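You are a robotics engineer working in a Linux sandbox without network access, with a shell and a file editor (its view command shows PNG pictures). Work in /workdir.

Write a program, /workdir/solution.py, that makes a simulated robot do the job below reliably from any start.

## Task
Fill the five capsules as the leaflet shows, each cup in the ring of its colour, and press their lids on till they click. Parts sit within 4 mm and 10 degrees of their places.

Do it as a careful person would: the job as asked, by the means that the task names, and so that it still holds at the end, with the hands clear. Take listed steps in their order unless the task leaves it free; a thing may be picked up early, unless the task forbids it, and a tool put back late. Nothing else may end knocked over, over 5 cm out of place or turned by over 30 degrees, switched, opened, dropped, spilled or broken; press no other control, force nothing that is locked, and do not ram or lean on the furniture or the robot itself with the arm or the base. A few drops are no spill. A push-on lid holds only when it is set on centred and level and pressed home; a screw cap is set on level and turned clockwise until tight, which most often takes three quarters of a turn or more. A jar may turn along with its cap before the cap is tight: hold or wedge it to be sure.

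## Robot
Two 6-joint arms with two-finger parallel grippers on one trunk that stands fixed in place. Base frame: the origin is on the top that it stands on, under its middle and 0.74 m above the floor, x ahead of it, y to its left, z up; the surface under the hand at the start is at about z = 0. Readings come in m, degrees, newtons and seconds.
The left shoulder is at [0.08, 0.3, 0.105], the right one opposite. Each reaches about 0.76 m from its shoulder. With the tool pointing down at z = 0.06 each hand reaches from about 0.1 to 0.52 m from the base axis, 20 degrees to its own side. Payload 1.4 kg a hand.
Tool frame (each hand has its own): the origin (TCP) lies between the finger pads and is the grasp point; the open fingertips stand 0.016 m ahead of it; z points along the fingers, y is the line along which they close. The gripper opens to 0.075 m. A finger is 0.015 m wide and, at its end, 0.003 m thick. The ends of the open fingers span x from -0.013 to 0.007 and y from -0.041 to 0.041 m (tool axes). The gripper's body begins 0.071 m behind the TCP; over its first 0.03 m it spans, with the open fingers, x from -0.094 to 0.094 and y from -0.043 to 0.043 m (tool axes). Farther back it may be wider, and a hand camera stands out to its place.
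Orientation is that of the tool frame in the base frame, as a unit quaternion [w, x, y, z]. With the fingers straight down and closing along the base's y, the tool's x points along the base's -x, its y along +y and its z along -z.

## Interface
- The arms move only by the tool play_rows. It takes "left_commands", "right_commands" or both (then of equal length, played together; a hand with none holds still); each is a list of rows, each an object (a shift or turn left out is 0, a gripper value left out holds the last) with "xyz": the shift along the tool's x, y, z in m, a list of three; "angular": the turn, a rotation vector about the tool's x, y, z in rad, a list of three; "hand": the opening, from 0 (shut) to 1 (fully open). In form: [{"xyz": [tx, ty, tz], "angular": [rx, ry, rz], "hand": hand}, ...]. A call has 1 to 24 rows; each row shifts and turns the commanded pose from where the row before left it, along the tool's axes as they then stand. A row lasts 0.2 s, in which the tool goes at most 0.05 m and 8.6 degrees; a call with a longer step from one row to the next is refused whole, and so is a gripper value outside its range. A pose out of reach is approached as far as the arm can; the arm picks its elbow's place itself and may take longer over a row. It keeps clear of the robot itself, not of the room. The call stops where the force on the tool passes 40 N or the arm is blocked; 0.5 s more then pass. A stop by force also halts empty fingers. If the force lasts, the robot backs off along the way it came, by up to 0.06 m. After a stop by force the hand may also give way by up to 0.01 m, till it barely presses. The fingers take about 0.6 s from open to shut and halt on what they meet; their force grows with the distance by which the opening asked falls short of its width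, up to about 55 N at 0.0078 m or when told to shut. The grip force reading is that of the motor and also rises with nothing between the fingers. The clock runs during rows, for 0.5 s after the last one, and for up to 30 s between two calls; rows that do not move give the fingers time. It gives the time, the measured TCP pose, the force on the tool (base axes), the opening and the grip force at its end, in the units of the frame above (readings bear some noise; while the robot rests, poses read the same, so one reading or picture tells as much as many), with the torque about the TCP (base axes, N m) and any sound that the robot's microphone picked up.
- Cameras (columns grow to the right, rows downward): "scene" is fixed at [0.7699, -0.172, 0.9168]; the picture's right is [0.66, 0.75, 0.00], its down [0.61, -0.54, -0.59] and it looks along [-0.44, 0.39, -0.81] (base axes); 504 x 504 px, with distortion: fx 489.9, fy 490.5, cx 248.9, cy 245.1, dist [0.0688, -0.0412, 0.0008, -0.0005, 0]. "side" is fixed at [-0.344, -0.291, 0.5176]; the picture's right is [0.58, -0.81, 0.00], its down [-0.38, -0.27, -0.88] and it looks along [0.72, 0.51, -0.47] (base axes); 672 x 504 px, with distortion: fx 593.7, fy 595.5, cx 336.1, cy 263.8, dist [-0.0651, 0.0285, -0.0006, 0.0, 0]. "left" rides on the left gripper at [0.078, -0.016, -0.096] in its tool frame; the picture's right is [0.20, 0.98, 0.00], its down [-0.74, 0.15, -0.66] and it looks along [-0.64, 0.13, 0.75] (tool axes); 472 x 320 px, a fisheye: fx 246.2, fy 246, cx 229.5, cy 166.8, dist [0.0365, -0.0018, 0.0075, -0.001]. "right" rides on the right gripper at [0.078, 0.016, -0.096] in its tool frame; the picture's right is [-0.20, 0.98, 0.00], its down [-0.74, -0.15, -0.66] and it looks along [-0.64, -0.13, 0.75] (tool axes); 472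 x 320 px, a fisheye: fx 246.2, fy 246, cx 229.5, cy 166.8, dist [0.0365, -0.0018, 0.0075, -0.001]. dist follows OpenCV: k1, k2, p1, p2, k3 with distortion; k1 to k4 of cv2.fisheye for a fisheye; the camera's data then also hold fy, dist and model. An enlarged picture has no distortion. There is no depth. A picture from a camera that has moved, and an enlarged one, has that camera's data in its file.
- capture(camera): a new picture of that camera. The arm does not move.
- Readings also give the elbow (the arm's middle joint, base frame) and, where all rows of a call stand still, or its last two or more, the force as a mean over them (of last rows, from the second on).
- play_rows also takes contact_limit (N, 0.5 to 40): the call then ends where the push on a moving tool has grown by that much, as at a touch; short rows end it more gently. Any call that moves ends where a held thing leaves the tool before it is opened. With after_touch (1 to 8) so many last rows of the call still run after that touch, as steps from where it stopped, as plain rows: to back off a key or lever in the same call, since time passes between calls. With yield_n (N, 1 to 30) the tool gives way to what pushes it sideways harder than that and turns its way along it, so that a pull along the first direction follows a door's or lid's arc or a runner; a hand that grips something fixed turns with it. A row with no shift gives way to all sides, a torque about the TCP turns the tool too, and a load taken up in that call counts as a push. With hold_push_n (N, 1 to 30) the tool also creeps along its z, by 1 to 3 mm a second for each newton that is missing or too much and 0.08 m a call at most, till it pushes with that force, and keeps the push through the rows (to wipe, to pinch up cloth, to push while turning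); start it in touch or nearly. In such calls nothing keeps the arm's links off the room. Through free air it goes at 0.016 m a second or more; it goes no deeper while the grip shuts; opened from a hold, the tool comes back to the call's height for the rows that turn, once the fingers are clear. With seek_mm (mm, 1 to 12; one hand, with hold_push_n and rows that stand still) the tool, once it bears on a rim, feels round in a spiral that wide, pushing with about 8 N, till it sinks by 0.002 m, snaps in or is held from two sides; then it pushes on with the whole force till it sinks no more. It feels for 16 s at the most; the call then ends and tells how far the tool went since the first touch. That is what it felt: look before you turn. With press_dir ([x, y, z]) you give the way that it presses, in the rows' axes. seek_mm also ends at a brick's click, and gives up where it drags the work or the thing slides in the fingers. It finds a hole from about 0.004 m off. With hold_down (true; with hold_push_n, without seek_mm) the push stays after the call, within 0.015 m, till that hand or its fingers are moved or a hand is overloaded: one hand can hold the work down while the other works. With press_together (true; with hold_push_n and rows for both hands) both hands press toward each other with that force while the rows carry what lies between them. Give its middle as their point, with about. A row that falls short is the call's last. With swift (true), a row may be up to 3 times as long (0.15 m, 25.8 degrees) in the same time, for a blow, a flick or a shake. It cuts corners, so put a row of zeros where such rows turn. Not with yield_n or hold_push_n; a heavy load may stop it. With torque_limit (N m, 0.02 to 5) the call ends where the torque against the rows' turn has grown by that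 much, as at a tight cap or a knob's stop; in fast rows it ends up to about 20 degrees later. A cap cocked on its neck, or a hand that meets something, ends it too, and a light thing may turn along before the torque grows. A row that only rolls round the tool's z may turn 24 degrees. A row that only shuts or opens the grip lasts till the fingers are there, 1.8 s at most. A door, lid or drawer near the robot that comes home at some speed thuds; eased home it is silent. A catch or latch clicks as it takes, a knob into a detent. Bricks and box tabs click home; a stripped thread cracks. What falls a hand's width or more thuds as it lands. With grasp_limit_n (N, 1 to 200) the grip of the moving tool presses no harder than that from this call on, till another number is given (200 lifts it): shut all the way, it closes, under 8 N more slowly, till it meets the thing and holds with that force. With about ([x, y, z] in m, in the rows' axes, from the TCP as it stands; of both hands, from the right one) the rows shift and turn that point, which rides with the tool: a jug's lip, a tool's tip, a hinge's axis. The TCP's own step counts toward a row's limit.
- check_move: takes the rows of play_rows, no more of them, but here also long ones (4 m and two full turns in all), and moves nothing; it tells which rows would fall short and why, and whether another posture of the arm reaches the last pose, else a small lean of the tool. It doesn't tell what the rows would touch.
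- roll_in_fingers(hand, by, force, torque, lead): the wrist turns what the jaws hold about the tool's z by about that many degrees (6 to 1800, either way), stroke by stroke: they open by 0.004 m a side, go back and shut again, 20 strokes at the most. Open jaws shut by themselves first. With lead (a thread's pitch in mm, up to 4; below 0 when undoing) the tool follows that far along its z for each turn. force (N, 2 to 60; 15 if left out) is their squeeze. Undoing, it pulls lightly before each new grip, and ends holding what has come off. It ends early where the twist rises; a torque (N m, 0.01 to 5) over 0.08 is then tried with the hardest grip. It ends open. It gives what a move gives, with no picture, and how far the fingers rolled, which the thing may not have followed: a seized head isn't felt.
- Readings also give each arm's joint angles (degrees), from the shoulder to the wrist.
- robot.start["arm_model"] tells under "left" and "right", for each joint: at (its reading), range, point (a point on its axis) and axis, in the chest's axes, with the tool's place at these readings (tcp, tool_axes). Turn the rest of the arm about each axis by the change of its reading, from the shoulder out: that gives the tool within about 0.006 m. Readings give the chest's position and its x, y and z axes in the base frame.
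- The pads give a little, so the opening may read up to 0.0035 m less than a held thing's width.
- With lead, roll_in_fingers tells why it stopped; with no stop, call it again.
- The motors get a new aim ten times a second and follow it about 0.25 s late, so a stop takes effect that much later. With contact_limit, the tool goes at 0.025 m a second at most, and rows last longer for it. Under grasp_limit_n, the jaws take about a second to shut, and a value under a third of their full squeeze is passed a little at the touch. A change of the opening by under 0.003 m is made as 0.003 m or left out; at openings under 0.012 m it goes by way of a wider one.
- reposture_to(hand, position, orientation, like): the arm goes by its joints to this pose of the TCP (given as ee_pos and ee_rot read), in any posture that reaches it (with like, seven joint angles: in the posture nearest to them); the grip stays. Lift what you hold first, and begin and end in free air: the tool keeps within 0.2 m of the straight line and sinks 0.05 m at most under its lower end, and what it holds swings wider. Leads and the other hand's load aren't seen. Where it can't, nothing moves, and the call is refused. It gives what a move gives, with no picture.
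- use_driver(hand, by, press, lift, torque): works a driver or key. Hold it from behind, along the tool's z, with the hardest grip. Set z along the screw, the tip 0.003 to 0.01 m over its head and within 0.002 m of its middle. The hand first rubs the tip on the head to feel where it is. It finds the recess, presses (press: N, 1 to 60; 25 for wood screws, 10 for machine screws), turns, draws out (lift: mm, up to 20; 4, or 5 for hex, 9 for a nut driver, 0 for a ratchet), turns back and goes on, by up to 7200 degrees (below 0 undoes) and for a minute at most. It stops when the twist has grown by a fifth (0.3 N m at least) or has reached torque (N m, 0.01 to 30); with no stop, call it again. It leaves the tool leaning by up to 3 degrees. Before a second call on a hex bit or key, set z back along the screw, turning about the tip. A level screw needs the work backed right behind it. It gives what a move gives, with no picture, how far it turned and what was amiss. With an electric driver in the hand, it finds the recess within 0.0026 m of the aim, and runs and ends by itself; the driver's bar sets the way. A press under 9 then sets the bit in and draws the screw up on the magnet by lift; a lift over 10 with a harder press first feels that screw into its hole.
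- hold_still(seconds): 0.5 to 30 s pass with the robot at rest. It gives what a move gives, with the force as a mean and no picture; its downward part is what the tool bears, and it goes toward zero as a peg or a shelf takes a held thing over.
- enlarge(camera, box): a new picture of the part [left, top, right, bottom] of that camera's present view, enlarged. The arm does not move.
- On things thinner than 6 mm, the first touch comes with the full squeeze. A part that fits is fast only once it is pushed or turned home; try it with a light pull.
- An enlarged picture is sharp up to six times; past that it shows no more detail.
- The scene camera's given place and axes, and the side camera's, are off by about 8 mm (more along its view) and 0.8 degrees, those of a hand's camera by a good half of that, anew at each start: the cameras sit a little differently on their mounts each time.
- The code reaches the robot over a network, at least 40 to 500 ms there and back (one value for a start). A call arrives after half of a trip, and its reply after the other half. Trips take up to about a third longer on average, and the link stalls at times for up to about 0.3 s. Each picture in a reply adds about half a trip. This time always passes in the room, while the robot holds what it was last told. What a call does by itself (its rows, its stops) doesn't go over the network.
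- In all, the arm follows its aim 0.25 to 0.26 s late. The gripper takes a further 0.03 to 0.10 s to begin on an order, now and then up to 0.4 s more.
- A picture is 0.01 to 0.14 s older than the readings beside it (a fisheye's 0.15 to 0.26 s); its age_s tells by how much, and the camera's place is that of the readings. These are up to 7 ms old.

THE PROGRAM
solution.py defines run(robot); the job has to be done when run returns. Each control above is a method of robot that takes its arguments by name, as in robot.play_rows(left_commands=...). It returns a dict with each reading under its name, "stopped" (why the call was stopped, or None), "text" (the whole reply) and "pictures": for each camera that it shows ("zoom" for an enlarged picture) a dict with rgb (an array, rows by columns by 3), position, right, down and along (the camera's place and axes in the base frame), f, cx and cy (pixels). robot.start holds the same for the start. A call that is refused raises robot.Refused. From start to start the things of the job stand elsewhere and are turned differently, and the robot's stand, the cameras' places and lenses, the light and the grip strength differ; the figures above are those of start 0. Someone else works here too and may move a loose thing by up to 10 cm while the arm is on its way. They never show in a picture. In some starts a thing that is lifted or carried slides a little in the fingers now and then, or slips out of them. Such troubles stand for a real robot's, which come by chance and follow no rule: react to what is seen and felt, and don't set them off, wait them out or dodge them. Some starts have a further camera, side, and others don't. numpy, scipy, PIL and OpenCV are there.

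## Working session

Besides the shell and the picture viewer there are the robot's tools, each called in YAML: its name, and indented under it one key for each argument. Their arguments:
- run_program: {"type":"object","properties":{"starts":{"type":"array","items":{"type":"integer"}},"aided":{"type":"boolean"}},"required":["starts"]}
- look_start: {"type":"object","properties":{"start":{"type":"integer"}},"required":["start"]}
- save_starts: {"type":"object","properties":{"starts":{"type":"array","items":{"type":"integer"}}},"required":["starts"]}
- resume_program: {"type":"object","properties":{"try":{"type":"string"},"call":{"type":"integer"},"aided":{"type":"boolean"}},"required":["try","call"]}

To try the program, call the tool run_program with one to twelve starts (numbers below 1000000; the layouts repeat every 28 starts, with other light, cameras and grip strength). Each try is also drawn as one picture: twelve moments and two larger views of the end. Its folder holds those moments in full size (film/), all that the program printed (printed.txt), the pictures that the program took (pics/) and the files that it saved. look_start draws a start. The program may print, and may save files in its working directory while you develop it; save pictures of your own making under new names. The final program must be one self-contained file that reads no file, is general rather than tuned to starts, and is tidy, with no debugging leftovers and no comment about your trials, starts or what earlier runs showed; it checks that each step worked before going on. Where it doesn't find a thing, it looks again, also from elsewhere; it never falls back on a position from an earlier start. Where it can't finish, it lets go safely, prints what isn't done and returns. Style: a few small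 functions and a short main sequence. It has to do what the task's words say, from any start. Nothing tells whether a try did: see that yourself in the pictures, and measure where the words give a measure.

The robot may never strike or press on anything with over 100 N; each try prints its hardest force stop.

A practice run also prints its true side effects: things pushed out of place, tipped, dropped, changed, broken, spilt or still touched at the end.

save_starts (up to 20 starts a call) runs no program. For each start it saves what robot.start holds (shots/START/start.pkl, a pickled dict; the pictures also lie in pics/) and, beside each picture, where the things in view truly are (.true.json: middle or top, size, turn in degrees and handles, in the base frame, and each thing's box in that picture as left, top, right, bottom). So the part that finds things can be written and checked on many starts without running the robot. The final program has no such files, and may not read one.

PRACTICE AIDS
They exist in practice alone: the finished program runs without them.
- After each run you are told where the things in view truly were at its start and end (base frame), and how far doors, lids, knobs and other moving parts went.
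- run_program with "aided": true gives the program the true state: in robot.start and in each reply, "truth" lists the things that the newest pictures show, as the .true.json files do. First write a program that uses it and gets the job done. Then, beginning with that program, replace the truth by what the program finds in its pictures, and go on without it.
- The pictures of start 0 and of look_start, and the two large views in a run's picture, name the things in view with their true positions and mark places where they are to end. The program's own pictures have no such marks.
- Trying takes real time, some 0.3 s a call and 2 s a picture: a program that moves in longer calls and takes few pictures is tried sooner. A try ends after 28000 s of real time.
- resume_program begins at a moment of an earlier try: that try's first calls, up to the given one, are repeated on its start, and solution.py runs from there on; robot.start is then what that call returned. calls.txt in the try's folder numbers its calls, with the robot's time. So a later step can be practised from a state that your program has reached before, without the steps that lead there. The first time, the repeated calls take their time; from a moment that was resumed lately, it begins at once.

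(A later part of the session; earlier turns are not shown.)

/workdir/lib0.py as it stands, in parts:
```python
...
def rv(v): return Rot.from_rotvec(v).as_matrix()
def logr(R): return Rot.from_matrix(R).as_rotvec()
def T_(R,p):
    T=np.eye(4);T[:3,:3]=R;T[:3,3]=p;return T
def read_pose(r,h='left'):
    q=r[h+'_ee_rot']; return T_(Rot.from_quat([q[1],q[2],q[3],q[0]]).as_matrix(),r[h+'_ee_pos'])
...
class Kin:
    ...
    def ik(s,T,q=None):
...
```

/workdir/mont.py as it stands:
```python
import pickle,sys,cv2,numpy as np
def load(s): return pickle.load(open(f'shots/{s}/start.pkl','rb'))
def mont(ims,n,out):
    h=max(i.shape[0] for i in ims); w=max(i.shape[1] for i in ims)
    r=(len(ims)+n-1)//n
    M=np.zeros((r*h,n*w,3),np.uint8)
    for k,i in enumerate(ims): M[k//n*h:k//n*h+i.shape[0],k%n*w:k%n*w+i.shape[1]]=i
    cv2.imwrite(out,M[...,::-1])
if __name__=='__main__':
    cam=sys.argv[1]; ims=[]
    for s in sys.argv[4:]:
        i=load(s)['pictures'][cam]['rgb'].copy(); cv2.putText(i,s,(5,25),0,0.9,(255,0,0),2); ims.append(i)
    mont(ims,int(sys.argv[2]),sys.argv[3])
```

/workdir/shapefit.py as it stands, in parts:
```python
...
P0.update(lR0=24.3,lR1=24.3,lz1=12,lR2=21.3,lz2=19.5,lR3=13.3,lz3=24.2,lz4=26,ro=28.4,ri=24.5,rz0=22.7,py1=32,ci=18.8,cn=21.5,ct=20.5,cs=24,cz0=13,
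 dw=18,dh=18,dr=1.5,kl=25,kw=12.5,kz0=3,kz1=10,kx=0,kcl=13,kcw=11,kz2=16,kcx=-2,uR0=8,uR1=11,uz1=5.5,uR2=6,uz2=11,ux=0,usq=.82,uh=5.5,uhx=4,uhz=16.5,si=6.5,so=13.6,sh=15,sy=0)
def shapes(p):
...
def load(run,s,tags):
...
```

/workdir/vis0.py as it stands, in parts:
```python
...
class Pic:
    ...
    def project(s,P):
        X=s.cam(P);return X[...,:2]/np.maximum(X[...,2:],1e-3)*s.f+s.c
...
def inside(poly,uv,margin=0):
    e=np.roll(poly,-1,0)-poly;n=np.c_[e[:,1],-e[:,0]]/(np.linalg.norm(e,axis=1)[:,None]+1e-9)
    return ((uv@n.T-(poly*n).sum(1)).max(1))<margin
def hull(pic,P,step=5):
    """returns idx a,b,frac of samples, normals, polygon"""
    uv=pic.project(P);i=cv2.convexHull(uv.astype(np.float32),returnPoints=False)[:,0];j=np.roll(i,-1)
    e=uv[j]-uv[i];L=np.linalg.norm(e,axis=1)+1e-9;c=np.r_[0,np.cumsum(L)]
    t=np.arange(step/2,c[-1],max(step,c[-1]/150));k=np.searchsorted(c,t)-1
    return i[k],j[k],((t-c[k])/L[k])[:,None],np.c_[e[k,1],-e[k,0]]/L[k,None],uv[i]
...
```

View /workdir/v/a.png

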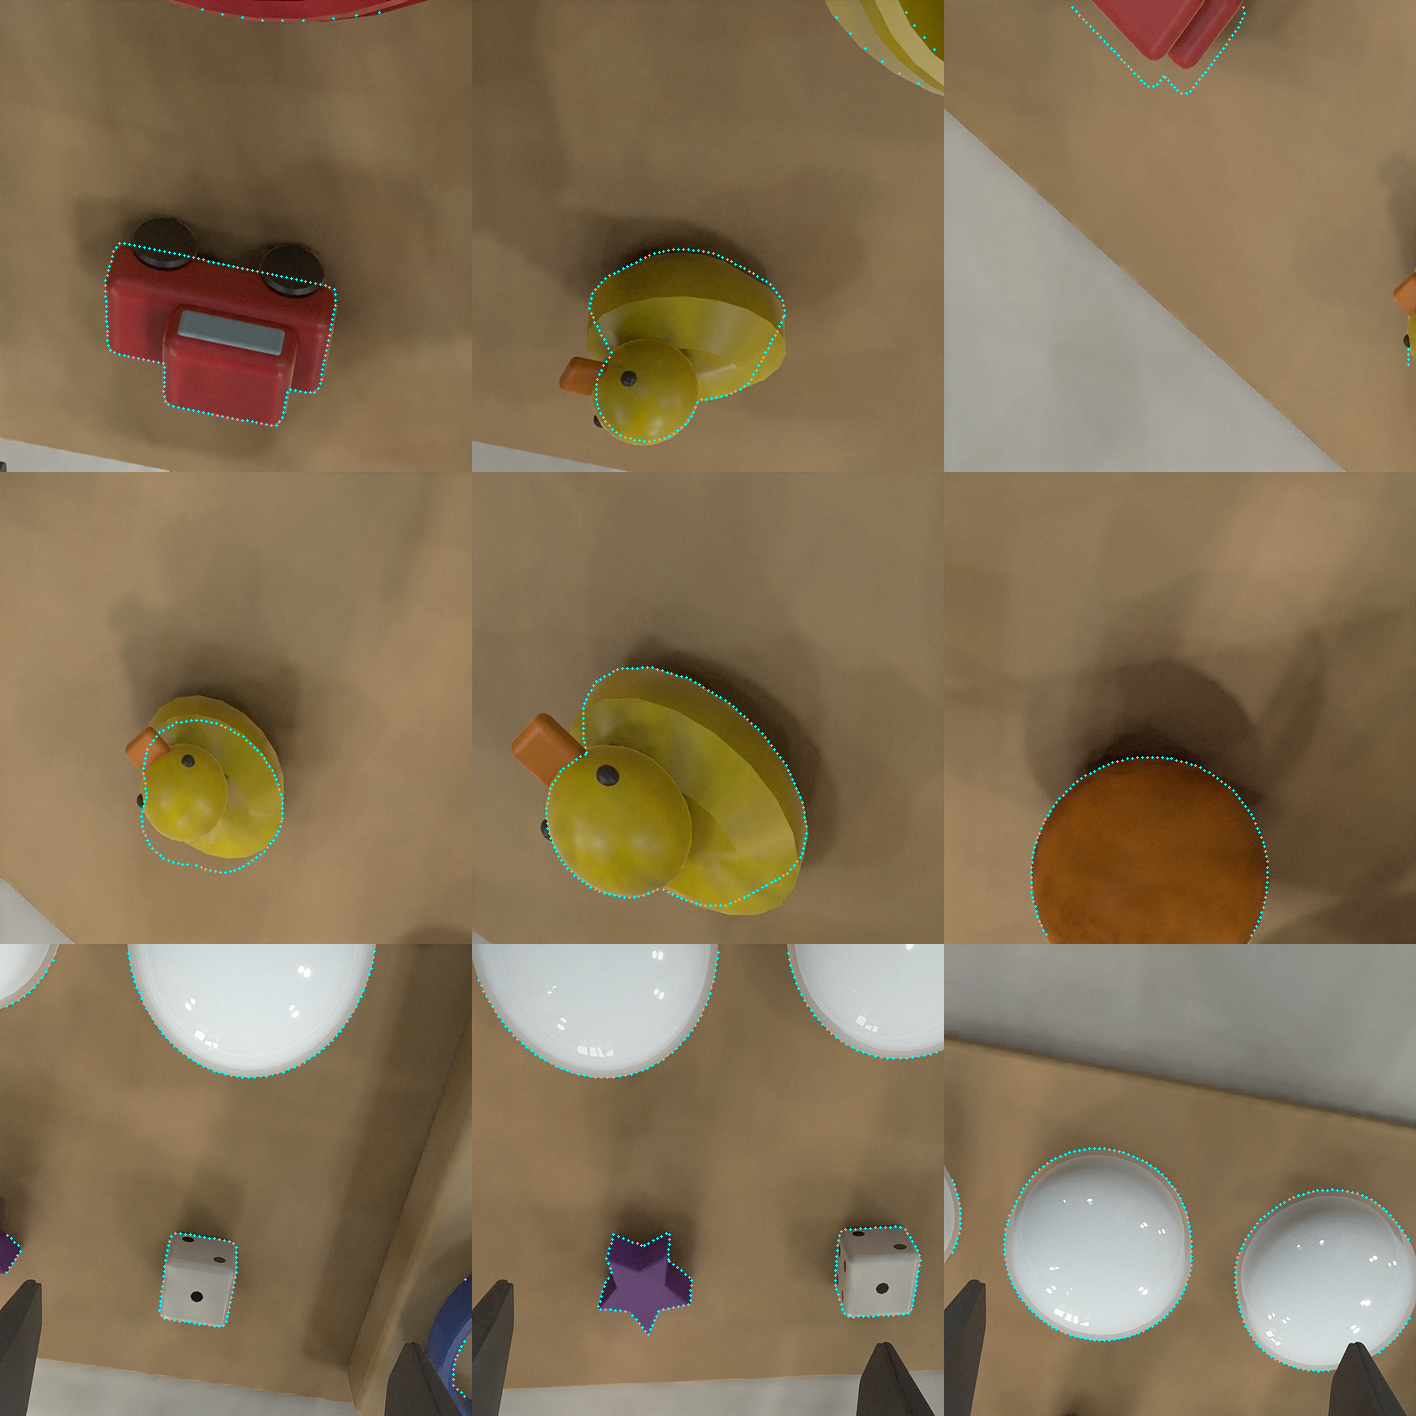

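```bash
cd /workdir; sed -i 's/uR0=8,uR1=11,uz1=5.5,uR2=6,uz2=11,ux=0,usq=.82,uh=5.5,uhx=4,uhz=16.5/uR0=8.5,uR1=11.5,uz1=7,uR2=7,uz2=11.5,ux=0,usq=.79,uh=5.75,uhx=4.6,uhz=17/' shapefit.py; python3 ba.py | sed 's/.*uR0/uR0/'; cat > fingfit.py <<'E'
from shapefit import *
from mont import mont
F0=dict(x1=7,x0=-4,zt=16,t0=1.3,t1=4,h1=15,sl=1.0,y0=0,t2=17,h2=45,gap=0.0)
def finger(p,side,op):
    def lev(h,t): return [(x,side*(op/2+p['y0']+y),p['zt']-h) for x in(p['x1'],p['x0']-p['sl']*h) for y in(0,t)]
    return [np.array(lev(0,p['t0'])+lev(p['h1'],p['t1']))/1000,np.array(lev(p['h1'],p['t1'])+lev(p['h2'],p['t2']))/1000]
D=[]
for run,s in [('005',21)]+[('007',s) for s in (0,1,7,9,13,14,19,22)]:
    for pic in load(run,s,'f'):
        pic.X0=np.linalg.inv(read_pose(pic.r))@pic.read;pic.op=pic.r['left_opening']*1000
        v=pic.img.mean(2);m=(v<0.55*np.median(v[:100])).astype(np.uint8);pic.m=m
        if pic.op>10: D.append(pic)
X0=np.mean([p.X0 for p in D],0);print(X0.round(5)*1000,[round(p.op,1) for p in D]);X0[:3,:3]=rv(logr(X0[:3,:3]))
starts=sorted({p.s for p in D});keys=['x0','t0','t1','h1','sl','y0','t2']
from scipy.ndimage import distance_transform_edt as edt
for p in D: p.sd=cv2.GaussianBlur((edt(1-p.m)-edt(p.m)).astype(np.float32),(0,0),1.0);p.sd-=0.5*np.sign(p.sd)*np.minimum(1,np.abs(p.sd))
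def pts(pic,p,x):
    pic.pose=T_(rv(x[3:]/100)@X0[:3,:3],X0[:3,3]+x[:3]/1000)
    return [finger(p,sd,pic.op) for sd in(-1,1)]
def unpack(x): return {**F0,**dict(zip(keys,x))},dict(zip(starts,x[len(keys):].reshape(-1,6)))
x=np.r_[[F0[k] for k in keys],np.zeros(6*len(starts))]
for it in range(6):
    p,m=unpack(x);sel=[]
    for pic in D:
        for si,F in enumerate(pts(pic,p,m[pic.s])):
            H=[hull(pic,P,3) for P in F]
            for k,(i,j,fr,n,poly) in enumerate(H):
                W=F[k][i]*(1-fr)+F[k][j]*fr;uv=pic.project(W);ok=~inside(H[1-k][4],uv,0.5)&(uv.min(1)>5)&(uv.max(1)<465)&(W[:,2]>-0.012)
                sel.append((pic,si,k,i[ok],j[ok],fr[ok]))
    def res(x):
        p,m=unpack(x);r=[]
        for pic,si,k,i,j,fr in sel:
            P=pts(pic,p,m[pic.s])[si][k];uv=pic.project(P[i]*(1-fr)+P[j]*fr);r.append(map_coordinates(pic.sd.astype(float),uv.T[::-1],order=1,mode='nearest'))
        return np.r_[np.concatenate(r),np.concatenate([v/[3,3,3,.2,.2,.2] for v in m.values()])]
    o=least_squares(res,x,loss='soft_l1',max_nfev=6,diff_step=None);x=o.x
p,m=unpack(x);print(np.median(np.abs(o.fun)),{k:round(float(v),2) for k,v in p.items()})
for s in m: print(s,m[s])
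print(np.mean(list(m.values()),0))
ims=[]
for pic in D[:6]:
    I=pic.rgb.copy()
    for F in pts(pic,p,m[pic.s]):
        for P in F: cv2.polylines(I,[(hull(pic,P)[4]*16).astype(np.int32)],True,(0,255,255),1,cv2.LINE_AA,4)
    ims.append(I)
mont(ims,3,'v/a.png');pickle.dump((X0,m),open('mounts.pkl','wb'))
E
time python3 fingfit.py
```

```text
uR0': 8.18, 'uR1': 11.8, 'uz1': 6.46, 'uR2': 8.58, 'uz2': 12.26, 'ux': -0.36, 'usq': 0.77, 'uh': 5.84, 'uhx': 4.72, 'uhz': 17.09, 'si': 6.67, 'so': 13.06, 'sh': 14.29, 'sy': 0.22}
[[ 202.32 -738.63 -643.04   78.21]
 [ 979.32  152.9   132.5   -16.25]
 [   0.45 -656.54  754.29  -95.49]
 [   0.      0.      0.   1000.  ]] [75.0, 50.1, 25.0, 74.9, 29.7, 75.1, 30.2, 75.1, 29.9, 75.1, 29.6, 75.0, 30.5, 75.0, 30.6, 75.0, 30.5, 74.9, 29.6]
0.22979909851503796 {'x1': 7.0, 'x0': -5.36, 'zt': 16.0, 't0': 2.5, 't1': 4.46, 'h1': 10.8, 'sl': 0.77, 'y0': 0.24, 't2': 10.63, 'h2': 45.0, 'gap': 0.0}
0 [-2.6   4.51 -1.02 -0.35  0.15  0.51]
1 [ 6.67 -2.63  0.52  0.41  0.13 -0.6 ]
7 [-0.25 -2.49 -4.59 -0.07 -0.06  0.05]
9 [ 1.69  0.82  0.03  0.01  0.   -0.37]
13 [ 1.74 -1.06 -0.43 -0.59  0.07 -0.03]
14 [-3.35 -1.2  11.6  -0.1   0.07  0.11]
19 [ 7.77 -2.02 -3.41 -1.22 -0.02  0.26]
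21 [ 0.26  2.82  7.14 -0.03  0.1   0.63]
22 [-5.92  0.49 -1.05 -1.19  0.   -0.19]
[ 0.67 -0.08  0.98 -0.35  0.05  0.04]
real	0m19.890s
user	0m22.552s
sys	0m0.180s
```

View /workdir/v/a.png

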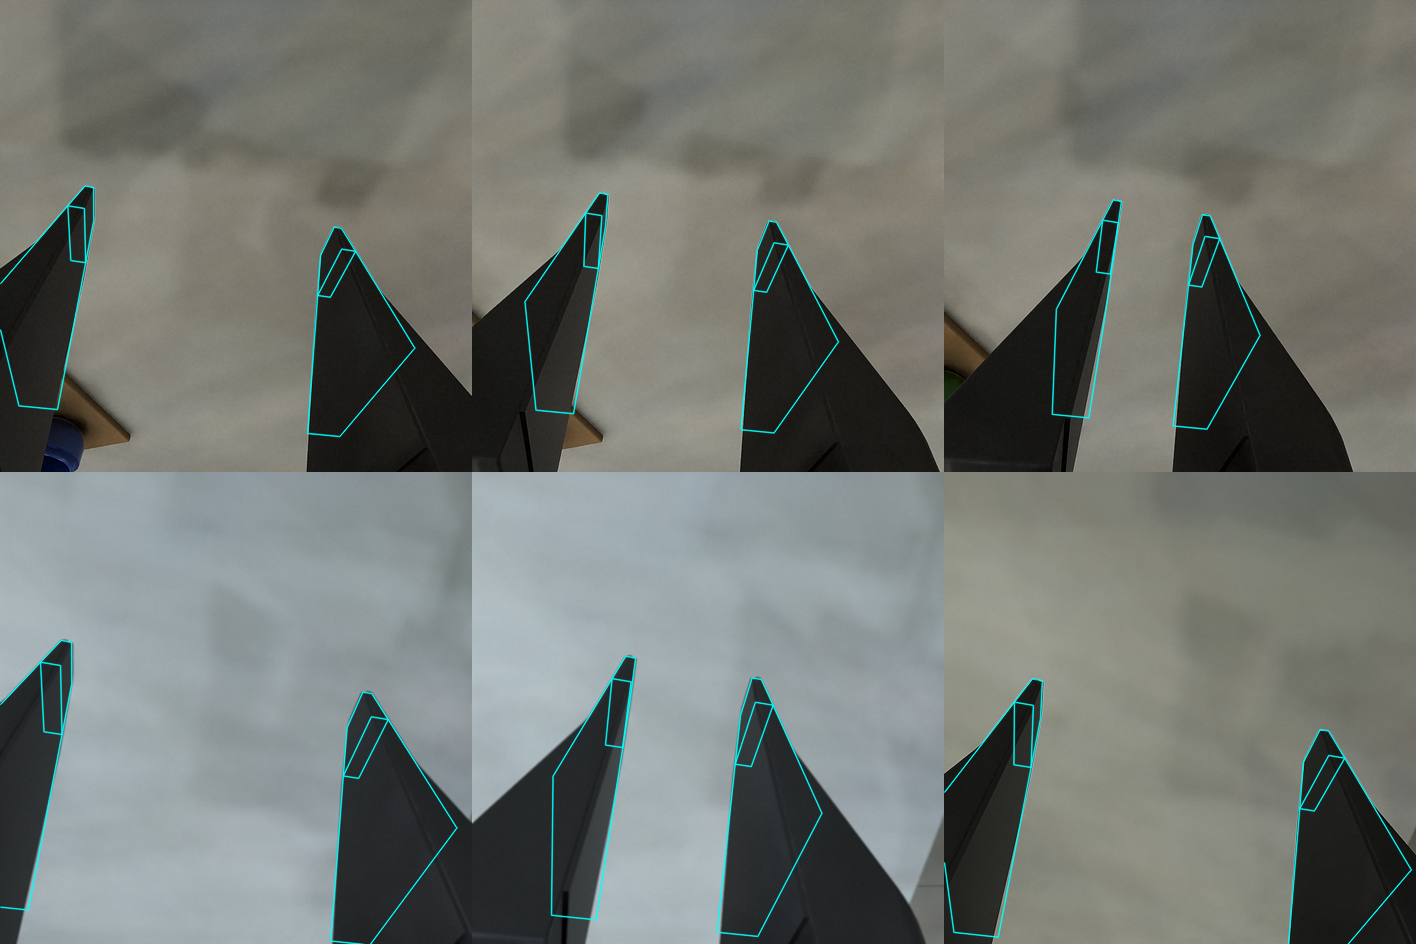

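```bash
cd /workdir; cat > t2.py <<'E'
from shapefit import *
np.set_printoptions(precision=1,suppress=True,linewidth=170)
X0,m=pickle.load(open('mounts.pkl','rb'));p,L=pickle.load(open('poses.pkl','rb'))
for s,tag,read,pose,r in L:
    if tag!='w': continue
    x=m[s];X=T_(rv(x[3:]/100)@X0[:3,:3],X0[:3,3]+x[:3]/1000)
    K=Kin(pickle.load(open(f'shots/{s}/start.pkl','rb')),'left')
    W=pose@np.linalg.inv(X);Rd=read@np.linalg.inv(X0)
    q0,_=K.ik(Rd);K.lim=K.lim+[-.3,.3];q1,e=K.ik(W,q0);E=np.linalg.inv(Rd)@W
    print(s,np.degrees(q0).round().astype(int),'dq',np.degrees(q1-q0),'tool',E[:3,3]*1000,np.degrees(logr(E[:3,:3])),'base',(W-Rd)[:3,3]*1000)
E
python3 t2.py
```

```text
21 [-3 43 49 79 89 -3] dq [-0.7  4.4 -7.5  6.3 -1.7 -1.5] tool [2.9 1.3 0.5] [1.8 3.2 0.7] base [-2.7  1.3 -1. ]
21 [ -1  36  71  56  84 -18] dq [-0.6  3.5 -5.1  5.3 -1.3 -1.3] tool [4.  1.3 2.9] [2.3 3.  0.2] base [-2.4  2.2 -3.9]
21 [  7  36  72  73  89 -37] dq [-0.8  3.6 -5.4  5.5 -1.5 -1.7] tool [ 2.3  0.7 -0.1] [3.5 1.9 0.8] base [-1.1  2.1  0.1]
21 [ 10  38  65  71  89 -10] dq [-1.   3.6 -5.9  5.9 -1.3 -1.9] tool [ 3.3  4.2 -1.3] [1.9 3.2 0.8] base [-1.7  5.1  0.9]
21 [27 29 68 82 89 -3] dq [-1.3  2.9 -3.9  4.3 -0.9 -2.4] tool [ 2.9  7.  -0.3] [1.2 3.2 1. ] base [1.1 7.5 0.2]
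21 [ 29  28  77  77  89 -15] dq [-1.5  2.7 -3.5  4.4 -0.9 -2.3] tool [ 5.7  6.6 -0.9] [2.  3.1 0.7] base [0.5 8.7 0.9]
21 [ 27   8 104  50  85 -16] dq [-1.3  2.5 -2.5  3.8 -1.  -2.5] tool [6.8 4.7 1.3] [1.7 3.3 0.9] base [-1.   7.6 -3.4]
21 [52 31 70 78 89  7] dq [-1.7  2.5 -3.1  4.6 -0.4 -2.7] tool [ 5.6 12.3 -0.4] [0.  3.9 0.9] base [ 4.9 12.6 -0. ]
21 [53 32 76 71 89  7] dq [-1.7  2.4 -3.1  4.9 -0.3 -2.7] tool [ 6.7 12.9 -1.1] [-0.   4.2  0.9] base [ 4.6 13.8  0.7]
21 [62 35 70 74 89  2] dq [-1.8  2.1 -2.4  4.6 -0.2 -2.6] tool [ 9.8 13.8  0.3] [0.1 4.3 0.7] base [ 6.8 15.5 -0.7]
21 [63 20 92 68 89 18] dq [-2.1  1.6 -1.3  3.8 -0.2 -3. ] tool [ 6.4 15.8  0.1] [-0.9  4.   0.8] base [ 6.7 15.7 -0.2]
21 [74 31 70 78 89 15] dq [-1.9  1.2 -0.6  3.5 -0.3 -2.8] tool [ 8.8 15.7  1.7] [-0.6  4.   0.9] base [ 9.  15.5 -2.3]
21 [-15  18 105  35  63 -49] dq [ 0.   2.7 -3.1  3.8 -1.7 -0.7] tool [-0.1 -3.8  5.3] [ 3.4  0.6 -0.9] base [ 0.  -4.9 -4.3]
21 [ 14 -18 138  24  70 -25] dq [-1.8  3.  -1.5  2.1 -2.  -2.5] tool [7.3 3.8 3.4] [ 2.1  2.1 -0.1] base [ 0.4  5.  -7.4]
21 [  5  32  78  50  75 -37] dq [-0.6  3.2 -4.9  5.5 -1.2 -1.5] tool [3.8 0.1 1.7] [2.9 2.1 0. ] base [-1.9  2.  -3.1]
21 [ 3 55 27 79 88 -3] dq [-0.3  5.8 -9.7  7.3 -1.5 -1.6] tool [ 9.8 -0.3  5.8] [1.6 3.3 1.2] base [-7.3  0.4 -8.7]
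21 [-1 53 44 60 89 -2] dq [-0.3  5.  -8.4  7.  -1.7 -1.5] tool [ 6.4 -0.8  4.9] [1.8 3.5 1. ] base [-4.  -0.8 -7. ]
7 [71 24 81 70 91 14] dq [ 2.6  1.  -1.4 -2.2  3.3  2.2] tool [-12.6 -12.7   2.3] [-2.1 -3.4  0.3] base [ -3.8 -17.6  -0.9]
7 [54 19 91 57 93 13] dq [ 3.  -0.5  0.5 -3.   3.8  2.3] tool [ -8.3 -12.6   0.1] [-2.2 -3.9  0.4] base [ -2.2 -14.8   1.8]
7 [ 25  17  92  62  88 -16] dq [ 2.5 -2.5  2.6 -3.7  3.3  1.9] tool [-6.3 -5.4 -2.7] [-3.7 -2.8  0.5] base [ 0.9 -7.9  3.6]
7 [23 24 80 74 89 15] dq [ 2.1 -3.   3.5 -4.4  2.5  1.3] tool [-2.  -7.  -0.6] [-1.3 -4.4  0.7] base [ 1.  -7.2  0.7]
7 [ -1  32  69  66  84 -25] dq [ 0.9 -4.3  6.  -5.6  2.2  0.7] tool [-0.8 -1.2 -3.8] [-3.4 -2.6  0.5] base [-0.7 -1.1  3.8]
7 [-9 40 59 51 86 -6] dq [ 1.  -5.1  7.9 -6.4  2.6  0.3] tool [-0.8 -1.7 -8.1] [-2.5 -3.4  0.6] base [-3.3 -1.7  7.5]
9 [71 24 81 70 90 14] dq [ 1.9  1.  -1.5 -1.4  1.9 -3. ] tool [-10.   -7.1   1.5] [-1.3 -2.2  4.8] base [ -0.5 -12.3  -0.4]
9 [54 19 92 57 93 13] dq [ 2.4 -0.  -0.2 -1.7  2.3 -2.9] tool [-6.3 -8.4 -0.3] [-1.2 -2.4  5. ] base [ -1.  -10.3   1.7]
9 [ 25  16  92  62  88 -16] dq [ 2.  -1.9  1.8 -2.6  1.7 -3.1] tool [-5.8 -3.3 -2.4] [-2.  -2.2  5.1] base [ 1.8 -6.   3.3]
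9 [23 24 80 74 89 15] dq [ 1.6 -2.2  2.5 -3.3  1.  -3.6] tool [-1.3 -4.6 -1. ] [-0.2 -3.2  5.2] base [ 0.7 -4.7  1.1]
9 [  0  33  68  66  84 -26] dq [ 0.7 -3.2  4.6 -4.   0.7 -4. ] tool [-1.1 -0.4 -2.6] [-1.7 -2.   4.9] base [ 0.3 -0.6  2.8]
9 [-9 40 60 51 86 -6] dq [ 0.6 -3.8  6.  -4.6  0.9 -4.2] tool [ 0.4 -0.5 -5.9] [-0.9 -2.3  4.9] base [-3.2 -0.6  4.9]
13 [72 24 80 70 91 14] dq [ 0.4  0.5 -0.3  0.3  0.9  0.8] tool [ 0.3 -0.1  1.7] [-1.   0.3 -0.4] base [-0.2  0.1 -1.8]
13 [55 19 91 57 93 13] dq [ 0.6  0.2 -0.1  0.3  1.1  0.9] tool [ 1.2 -0.8  0.7] [-1.1  0.1 -0.3] base [-1.3  0.  -0.9]
13 [ 26  16  92  62  88 -16] dq [ 0.4 -0.6  0.5 -0.3  0.8  0.7] tool [ 0.5 -0.8 -1.5] [-0.8 -0.2 -0.3] base [-1.1 -0.1  1.4]
13 [23 24 80 75 89 15] dq [ 0.2 -0.4  0.3 -0.4  0.3  0.4] tool [-0.1 -0.8 -0.9] [-0.2 -0.5 -0.2] base [-0.  -0.7  1. ]
13 [  0  32  69  66  84 -26] dq [ 0.  -0.8  0.9 -0.6  0.1  0.6] tool [ 0.5 -0.7 -1.6] [-0.3 -0.4 -0.5] base [-1.2 -0.3  1.5]
13 [-9 40 60 51 86 -6] dq [ 0.  -0.7  0.9 -0.4 -0.1  0.5] tool [ 0.5 -1.2 -2.1] [ 0.1 -0.3 -0.5] base [-1.4 -1.2  1.6]
14 [72 24 81 70 91 15] dq [-1.7  1.8 -1.6  3.2  0.5 -1.7] tool [ 3.8 14.3  2.2] [-1.4  3.2  0.1] base [10.1 10.7 -2.7]
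14 [55 18 92 57 93 13] dq [-1.1  2.2 -2.1  3.1  0.4 -1.3] tool [ 3.  10.2  3.4] [-1.4  3.   0.3] base [ 5.1  9.1 -4. ]
14 [ 26  15  93  62  88 -15] dq [-0.4  2.5 -2.9  3.1  0.5 -0.6] tool [1.7 4.2 0.8] [0.1 2.7 0.1] base [ 1.6  4.2 -1. ]
14 [23 24 81 74 89 15] dq [-0.5  2.6 -3.5  3.2  0.2 -0.8] tool [-2.3  3.5 -0.3] [-0.8  2.2  0.3] base [2.8 3.2 0.2]
14 [  0  32  70  65  84 -26] dq [ 0.2  2.9 -4.4  4.1  0.2  0.1] tool [ 0.1 -0.7  1.2] [ 1.   2.4 -0.2] base [-0.1 -0.8 -1.2]
14 [-9 39 60 51 86 -6] dq [ 0.3  3.2 -5.2  4.6 -0.   0.2] tool [ 2.  -3.2  3.9] [ 0.4  2.6 -0. ] base [ 0.3 -3.2 -4.3]
19 [71 23 81 70 91 14] dq [-0.8  2.4 -2.1  2.6  1.  -4.4] tool [ 0.3 11.6  4.3] [-1.6  2.5  3.7] base [ 9.8  6.1 -4.4]
19 [55 19 92 57 93 13] dq [-0.1  2.2 -2.   2.3  1.1 -4. ] tool [1.2 7.2 4.4] [-1.6  2.2  4.1] base [ 4.6  5.5 -4.6]
19 [ 25  15  93  62  88 -16] dq [ 0.3  1.7 -1.9  1.9  0.8 -3.4] tool [-0.3  3.3  0.7] [-0.2  1.8  3.7] base [ 2.4  2.2 -0.6]
19 [23 24 81 74 89 15] dq [ 0.2  1.7 -2.4  1.9  0.4 -3.7] tool [-2.   2.  -0.5] [-0.7  1.1  3.9] base [2.2 1.7 0.5]
19 [ -1  32  69  66  84 -26] dq [ 0.5  1.5 -2.3  2.3  0.  -3. ] tool [-1.  -1.2  0.7] [0.7 1.3 3.4] base [ 0.5 -1.5 -0.5]
19 [-9 40 60 52 86 -6] dq [ 0.6  1.5 -2.5  2.6  0.1 -3.1] tool [ 2.  -3.3  1.7] [0.5 1.6 3.6] base [-0.8 -3.3 -2.4]
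22 [72 23 83 68 90 14] dq [ 0.8  1.1 -2.1  0.   1.2 -1.4] tool [-8.2 -2.5 -1.2] [-0.8 -1.2  2.1] base [ 2.2 -8.1  2. ]
22 [55 18 93 56 93 13] dq [ 1.2  0.3 -1.1 -0.3  1.5 -1.2] tool [-5.9 -4.  -2. ] [-0.9 -1.4  2.3] base [ 1.3 -6.5  3.3]
22 [ 26  15  94  61  88 -16] dq [ 1.1 -0.8  0.  -1.   1.1 -1.2] tool [-6.  -1.2 -3.6] [-1.3 -1.5  2.3] base [ 3.1 -4.5  4.6]
22 [23 23 82 73 89 15] dq [ 0.7 -0.9  0.2 -1.4  0.5 -1.8] tool [-4.  -2.6 -3. ] [ 0.1 -2.1  2.5] base [ 3.6 -3.1  3.1]
22 [  0  32  71  65  84 -26] dq [ 0.5 -1.4  1.1 -1.5  0.4 -1.6] tool [-4.1 -0.3 -3.9] [-1.  -1.4  2.2] base [ 2.6 -1.6  4.8]
22 [-9 39 63 50 86 -6] dq [ 0.3 -1.7  1.8 -1.6  0.1 -1.8] tool [-3.3 -1.4 -5.4] [-0.2 -1.5  2.2] base [ 0.3 -1.3  6.3]
```

```bash
cd /workdir; ls -la; wc -l *.py; cat lib0.py
```

```text
total 176
drwxr-xr-x  7 agent agent  4096 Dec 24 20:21 .
drwxr-xr-x 22 root  root   4096 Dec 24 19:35 ..
-rw-r--r--  1 agent agent  2940 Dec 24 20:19 ba.py
-rw-r--r--  1 agent agent   796 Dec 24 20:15 col.py
-rw-r--r--  1 agent agent  2584 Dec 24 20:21 fingfit.py
-rw-r--r--  1 agent agent  3475 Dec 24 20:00 lib0.py
-rw-r--r--  1 agent agent   868 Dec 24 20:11 m1.py
-rw-r--r--  1 agent agent   597 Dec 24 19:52 mont.py
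-rw-r--r--  1 agent agent  1004 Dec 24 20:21 mounts.pkl
drwxr-xr-x  2 agent agent  4096 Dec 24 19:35 pics
-rw-r--r--  1 agent agent 90644 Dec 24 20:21 poses.pkl
drwxr-xr-x 14 agent agent  4096 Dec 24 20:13 runs
-rw-r--r--  1 agent agent  7516 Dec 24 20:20 shapefit.py
drwxr-xr-x 32 agent agent  4096 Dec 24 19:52 shots
-rw-r--r--  1 agent agent  4343 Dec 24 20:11 solution.py
drwxr-xr-x  3 agent agent  4096 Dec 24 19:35 start0
-rw-r--r--  1 agent agent   846 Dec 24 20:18 t1.py
-rw-r--r--  1 agent agent   620 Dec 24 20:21 t2.py
drwxr-xr-x  2 agent agent  4096 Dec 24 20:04 v
-rw-r--r--  1 agent agent  3337 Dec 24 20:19 vis0.py
   48 ba.py
   13 col.py
   45 fingfit.py
   72 lib0.py
   13 m1.py
   13 mont.py
  120 shapefit.py
   85 solution.py
   11 t1.py
   10 t2.py
   56 vis0.py
  486 total
import numpy as np, time, pickle
from scipy.spatial.transform import Rotation as Rot
def rv(v): return Rot.from_rotvec(v).as_matrix()
def logr(R): return Rot.from_matrix(R).as_rotvec()
def T_(R,p):
    T=np.eye(4);T[:3,:3]=R;T[:3,3]=p;return T
def read_pose(r,h='left'):
    q=r[h+'_ee_rot']; return T_(Rot.from_quat([q[1],q[2],q[3],q[0]]).as_matrix(),r[h+'_ee_pos'])
def tool_rot(heading,tilt=0,tilt_dir=None):
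    """heading: direction of -x tool (deg); tilt outward along tilt_dir"""
    h=np.radians(heading); d=h if tilt_dir is None else np.radians(tilt_dir)
    R=rv([0,0,h])@np.diag([-1.,1,-1])
    return rv(np.radians(tilt)*np.array([np.sin(d),-np.cos(d),0]))@R
J=[0,1,3,4,5,6]
class Kin:
    def __init__(s,start,h):
        m=start['arm_model'][h]; c=np.array(start['chest position'])
        s.at=np.radians(np.array(m['at'])[J]); s.lim=np.radians(np.array(m['range'])[J])
        s.pt=np.array(m['point'])[J]+c; s.ax=np.array(m['axis'])[J]; s.ax/=np.linalg.norm(s.ax,axis=1)[:,None]
        s.M=T_(Rot.from_matrix(np.array(m['tool_axes']).T).as_matrix(),np.array(m['tcp'])+c)
    def fk(s,q,jac=False):
        T=np.eye(4);A=[];P=[]
        for a,p,d in zip(s.ax,s.pt,q-s.at):
            A.append(T[:3,:3]@a);P.append(T[:3,:3]@p+T[:3,3])
            R=rv(a*d);T=T@T_(R,p-R@p)
        T=T@s.M
        if not jac: return T
        A=np.array(A);return T,np.vstack([np.cross(A,T[:3,3]-np.array(P)).T,A.T])
    def ik(s,T,q=None):
        q=(s.at if q is None else q).copy()
        for _ in range(60):
            F,Jm=s.fk(q,True); e=np.r_[T[:3,3]-F[:3,3],0.2*logr(T[:3,:3]@F[:3,:3].T)]
            if np.linalg.norm(e)<1e-6: break
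            Jm[3:]*=0.2
            d=np.linalg.solve(Jm.T@Jm+1e-5*np.eye(6),Jm.T@e); d*=min(1,0.3/np.abs(d).max())
            q=np.clip(q+d,s.lim[:,0],s.lim[:,1])
        return q,np.linalg.norm(e)
class Arm:
    def __init__(s,robot,h='left'):
        s.robot=robot;s.h=h;s.r=robot.start;s.cmd=read_pose(s.r,h)
    def rows_to(s,T,step=0.03,astep=7,frm=None):
        F=s.cmd if frm is None else frm
        d=T[:3,3]-F[:3,3];w=logr(F[:3,:3].T@T[:3,:3])
        n=max(1,int(np.ceil(max(np.linalg.norm(d)/step,np.degrees(np.linalg.norm(w))/astep))))
        return [{'xyz':list((F[:3,:3]@rv(w*i/n)).T@d/n),'angular':list(w/n)} for i in range(n)]
    def play(s,rows,**k):
        for i in range(0,len(rows),24):
            s.r=s.robot.play_rows(**{s.h+'_commands':rows[i:i+24]},**k)
            if s.r['stopped']: print('STOP',s.r['stopped'])
        return s.r
    def go(s,*Ts,hand=None,step=0.03,still=2,**k):
        rows=[]
        for T in Ts:
            rows+=s.rows_to(T,step);s.cmd=T
        if hand is not None: rows[0]['hand']=hand
        return s.play(rows+[{'xyz':[0,0,0]}]*still,**k)
    def hand(s,v,**k): return s.play([{'hand':v},{},{}],**k)
    @property
    def pose(s): return read_pose(s.r,s.h)
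import cv2
def project_cam(c,P):
    A=np.array([c['right'],c['down'],c['along']]);X=(np.atleast_2d(P)-c['position'])@A.T
    if c.get('model')=='fisheye':
        r=np.hypot(X[:,0],X[:,1])+1e-12;th=np.arctan2(r,X[:,2]);k=c['dist']
        s=th*(1+k[0]*th**2+k[1]*th**4+k[2]*th**6+k[3]*th**8)/r
        x,y=X[:,0]*s,X[:,1]*s
    else:
        x,y=X[:,0]/X[:,2],X[:,1]/X[:,2]
        if 'dist' in c:
            k=c['dist'];r2=x*x+y*y;s=1+k[0]*r2+k[1]*r2**2+k[4]*r2**3
            x,y=x*s+2*k[2]*x*y+k[3]*(r2+2*x*x),y*s+k[2]*(r2+2*y*y)+2*k[3]*x*y
    return np.c_[c['f']*x+c['cx'],c.get('fy',c['f'])*y+c['cy']]
```

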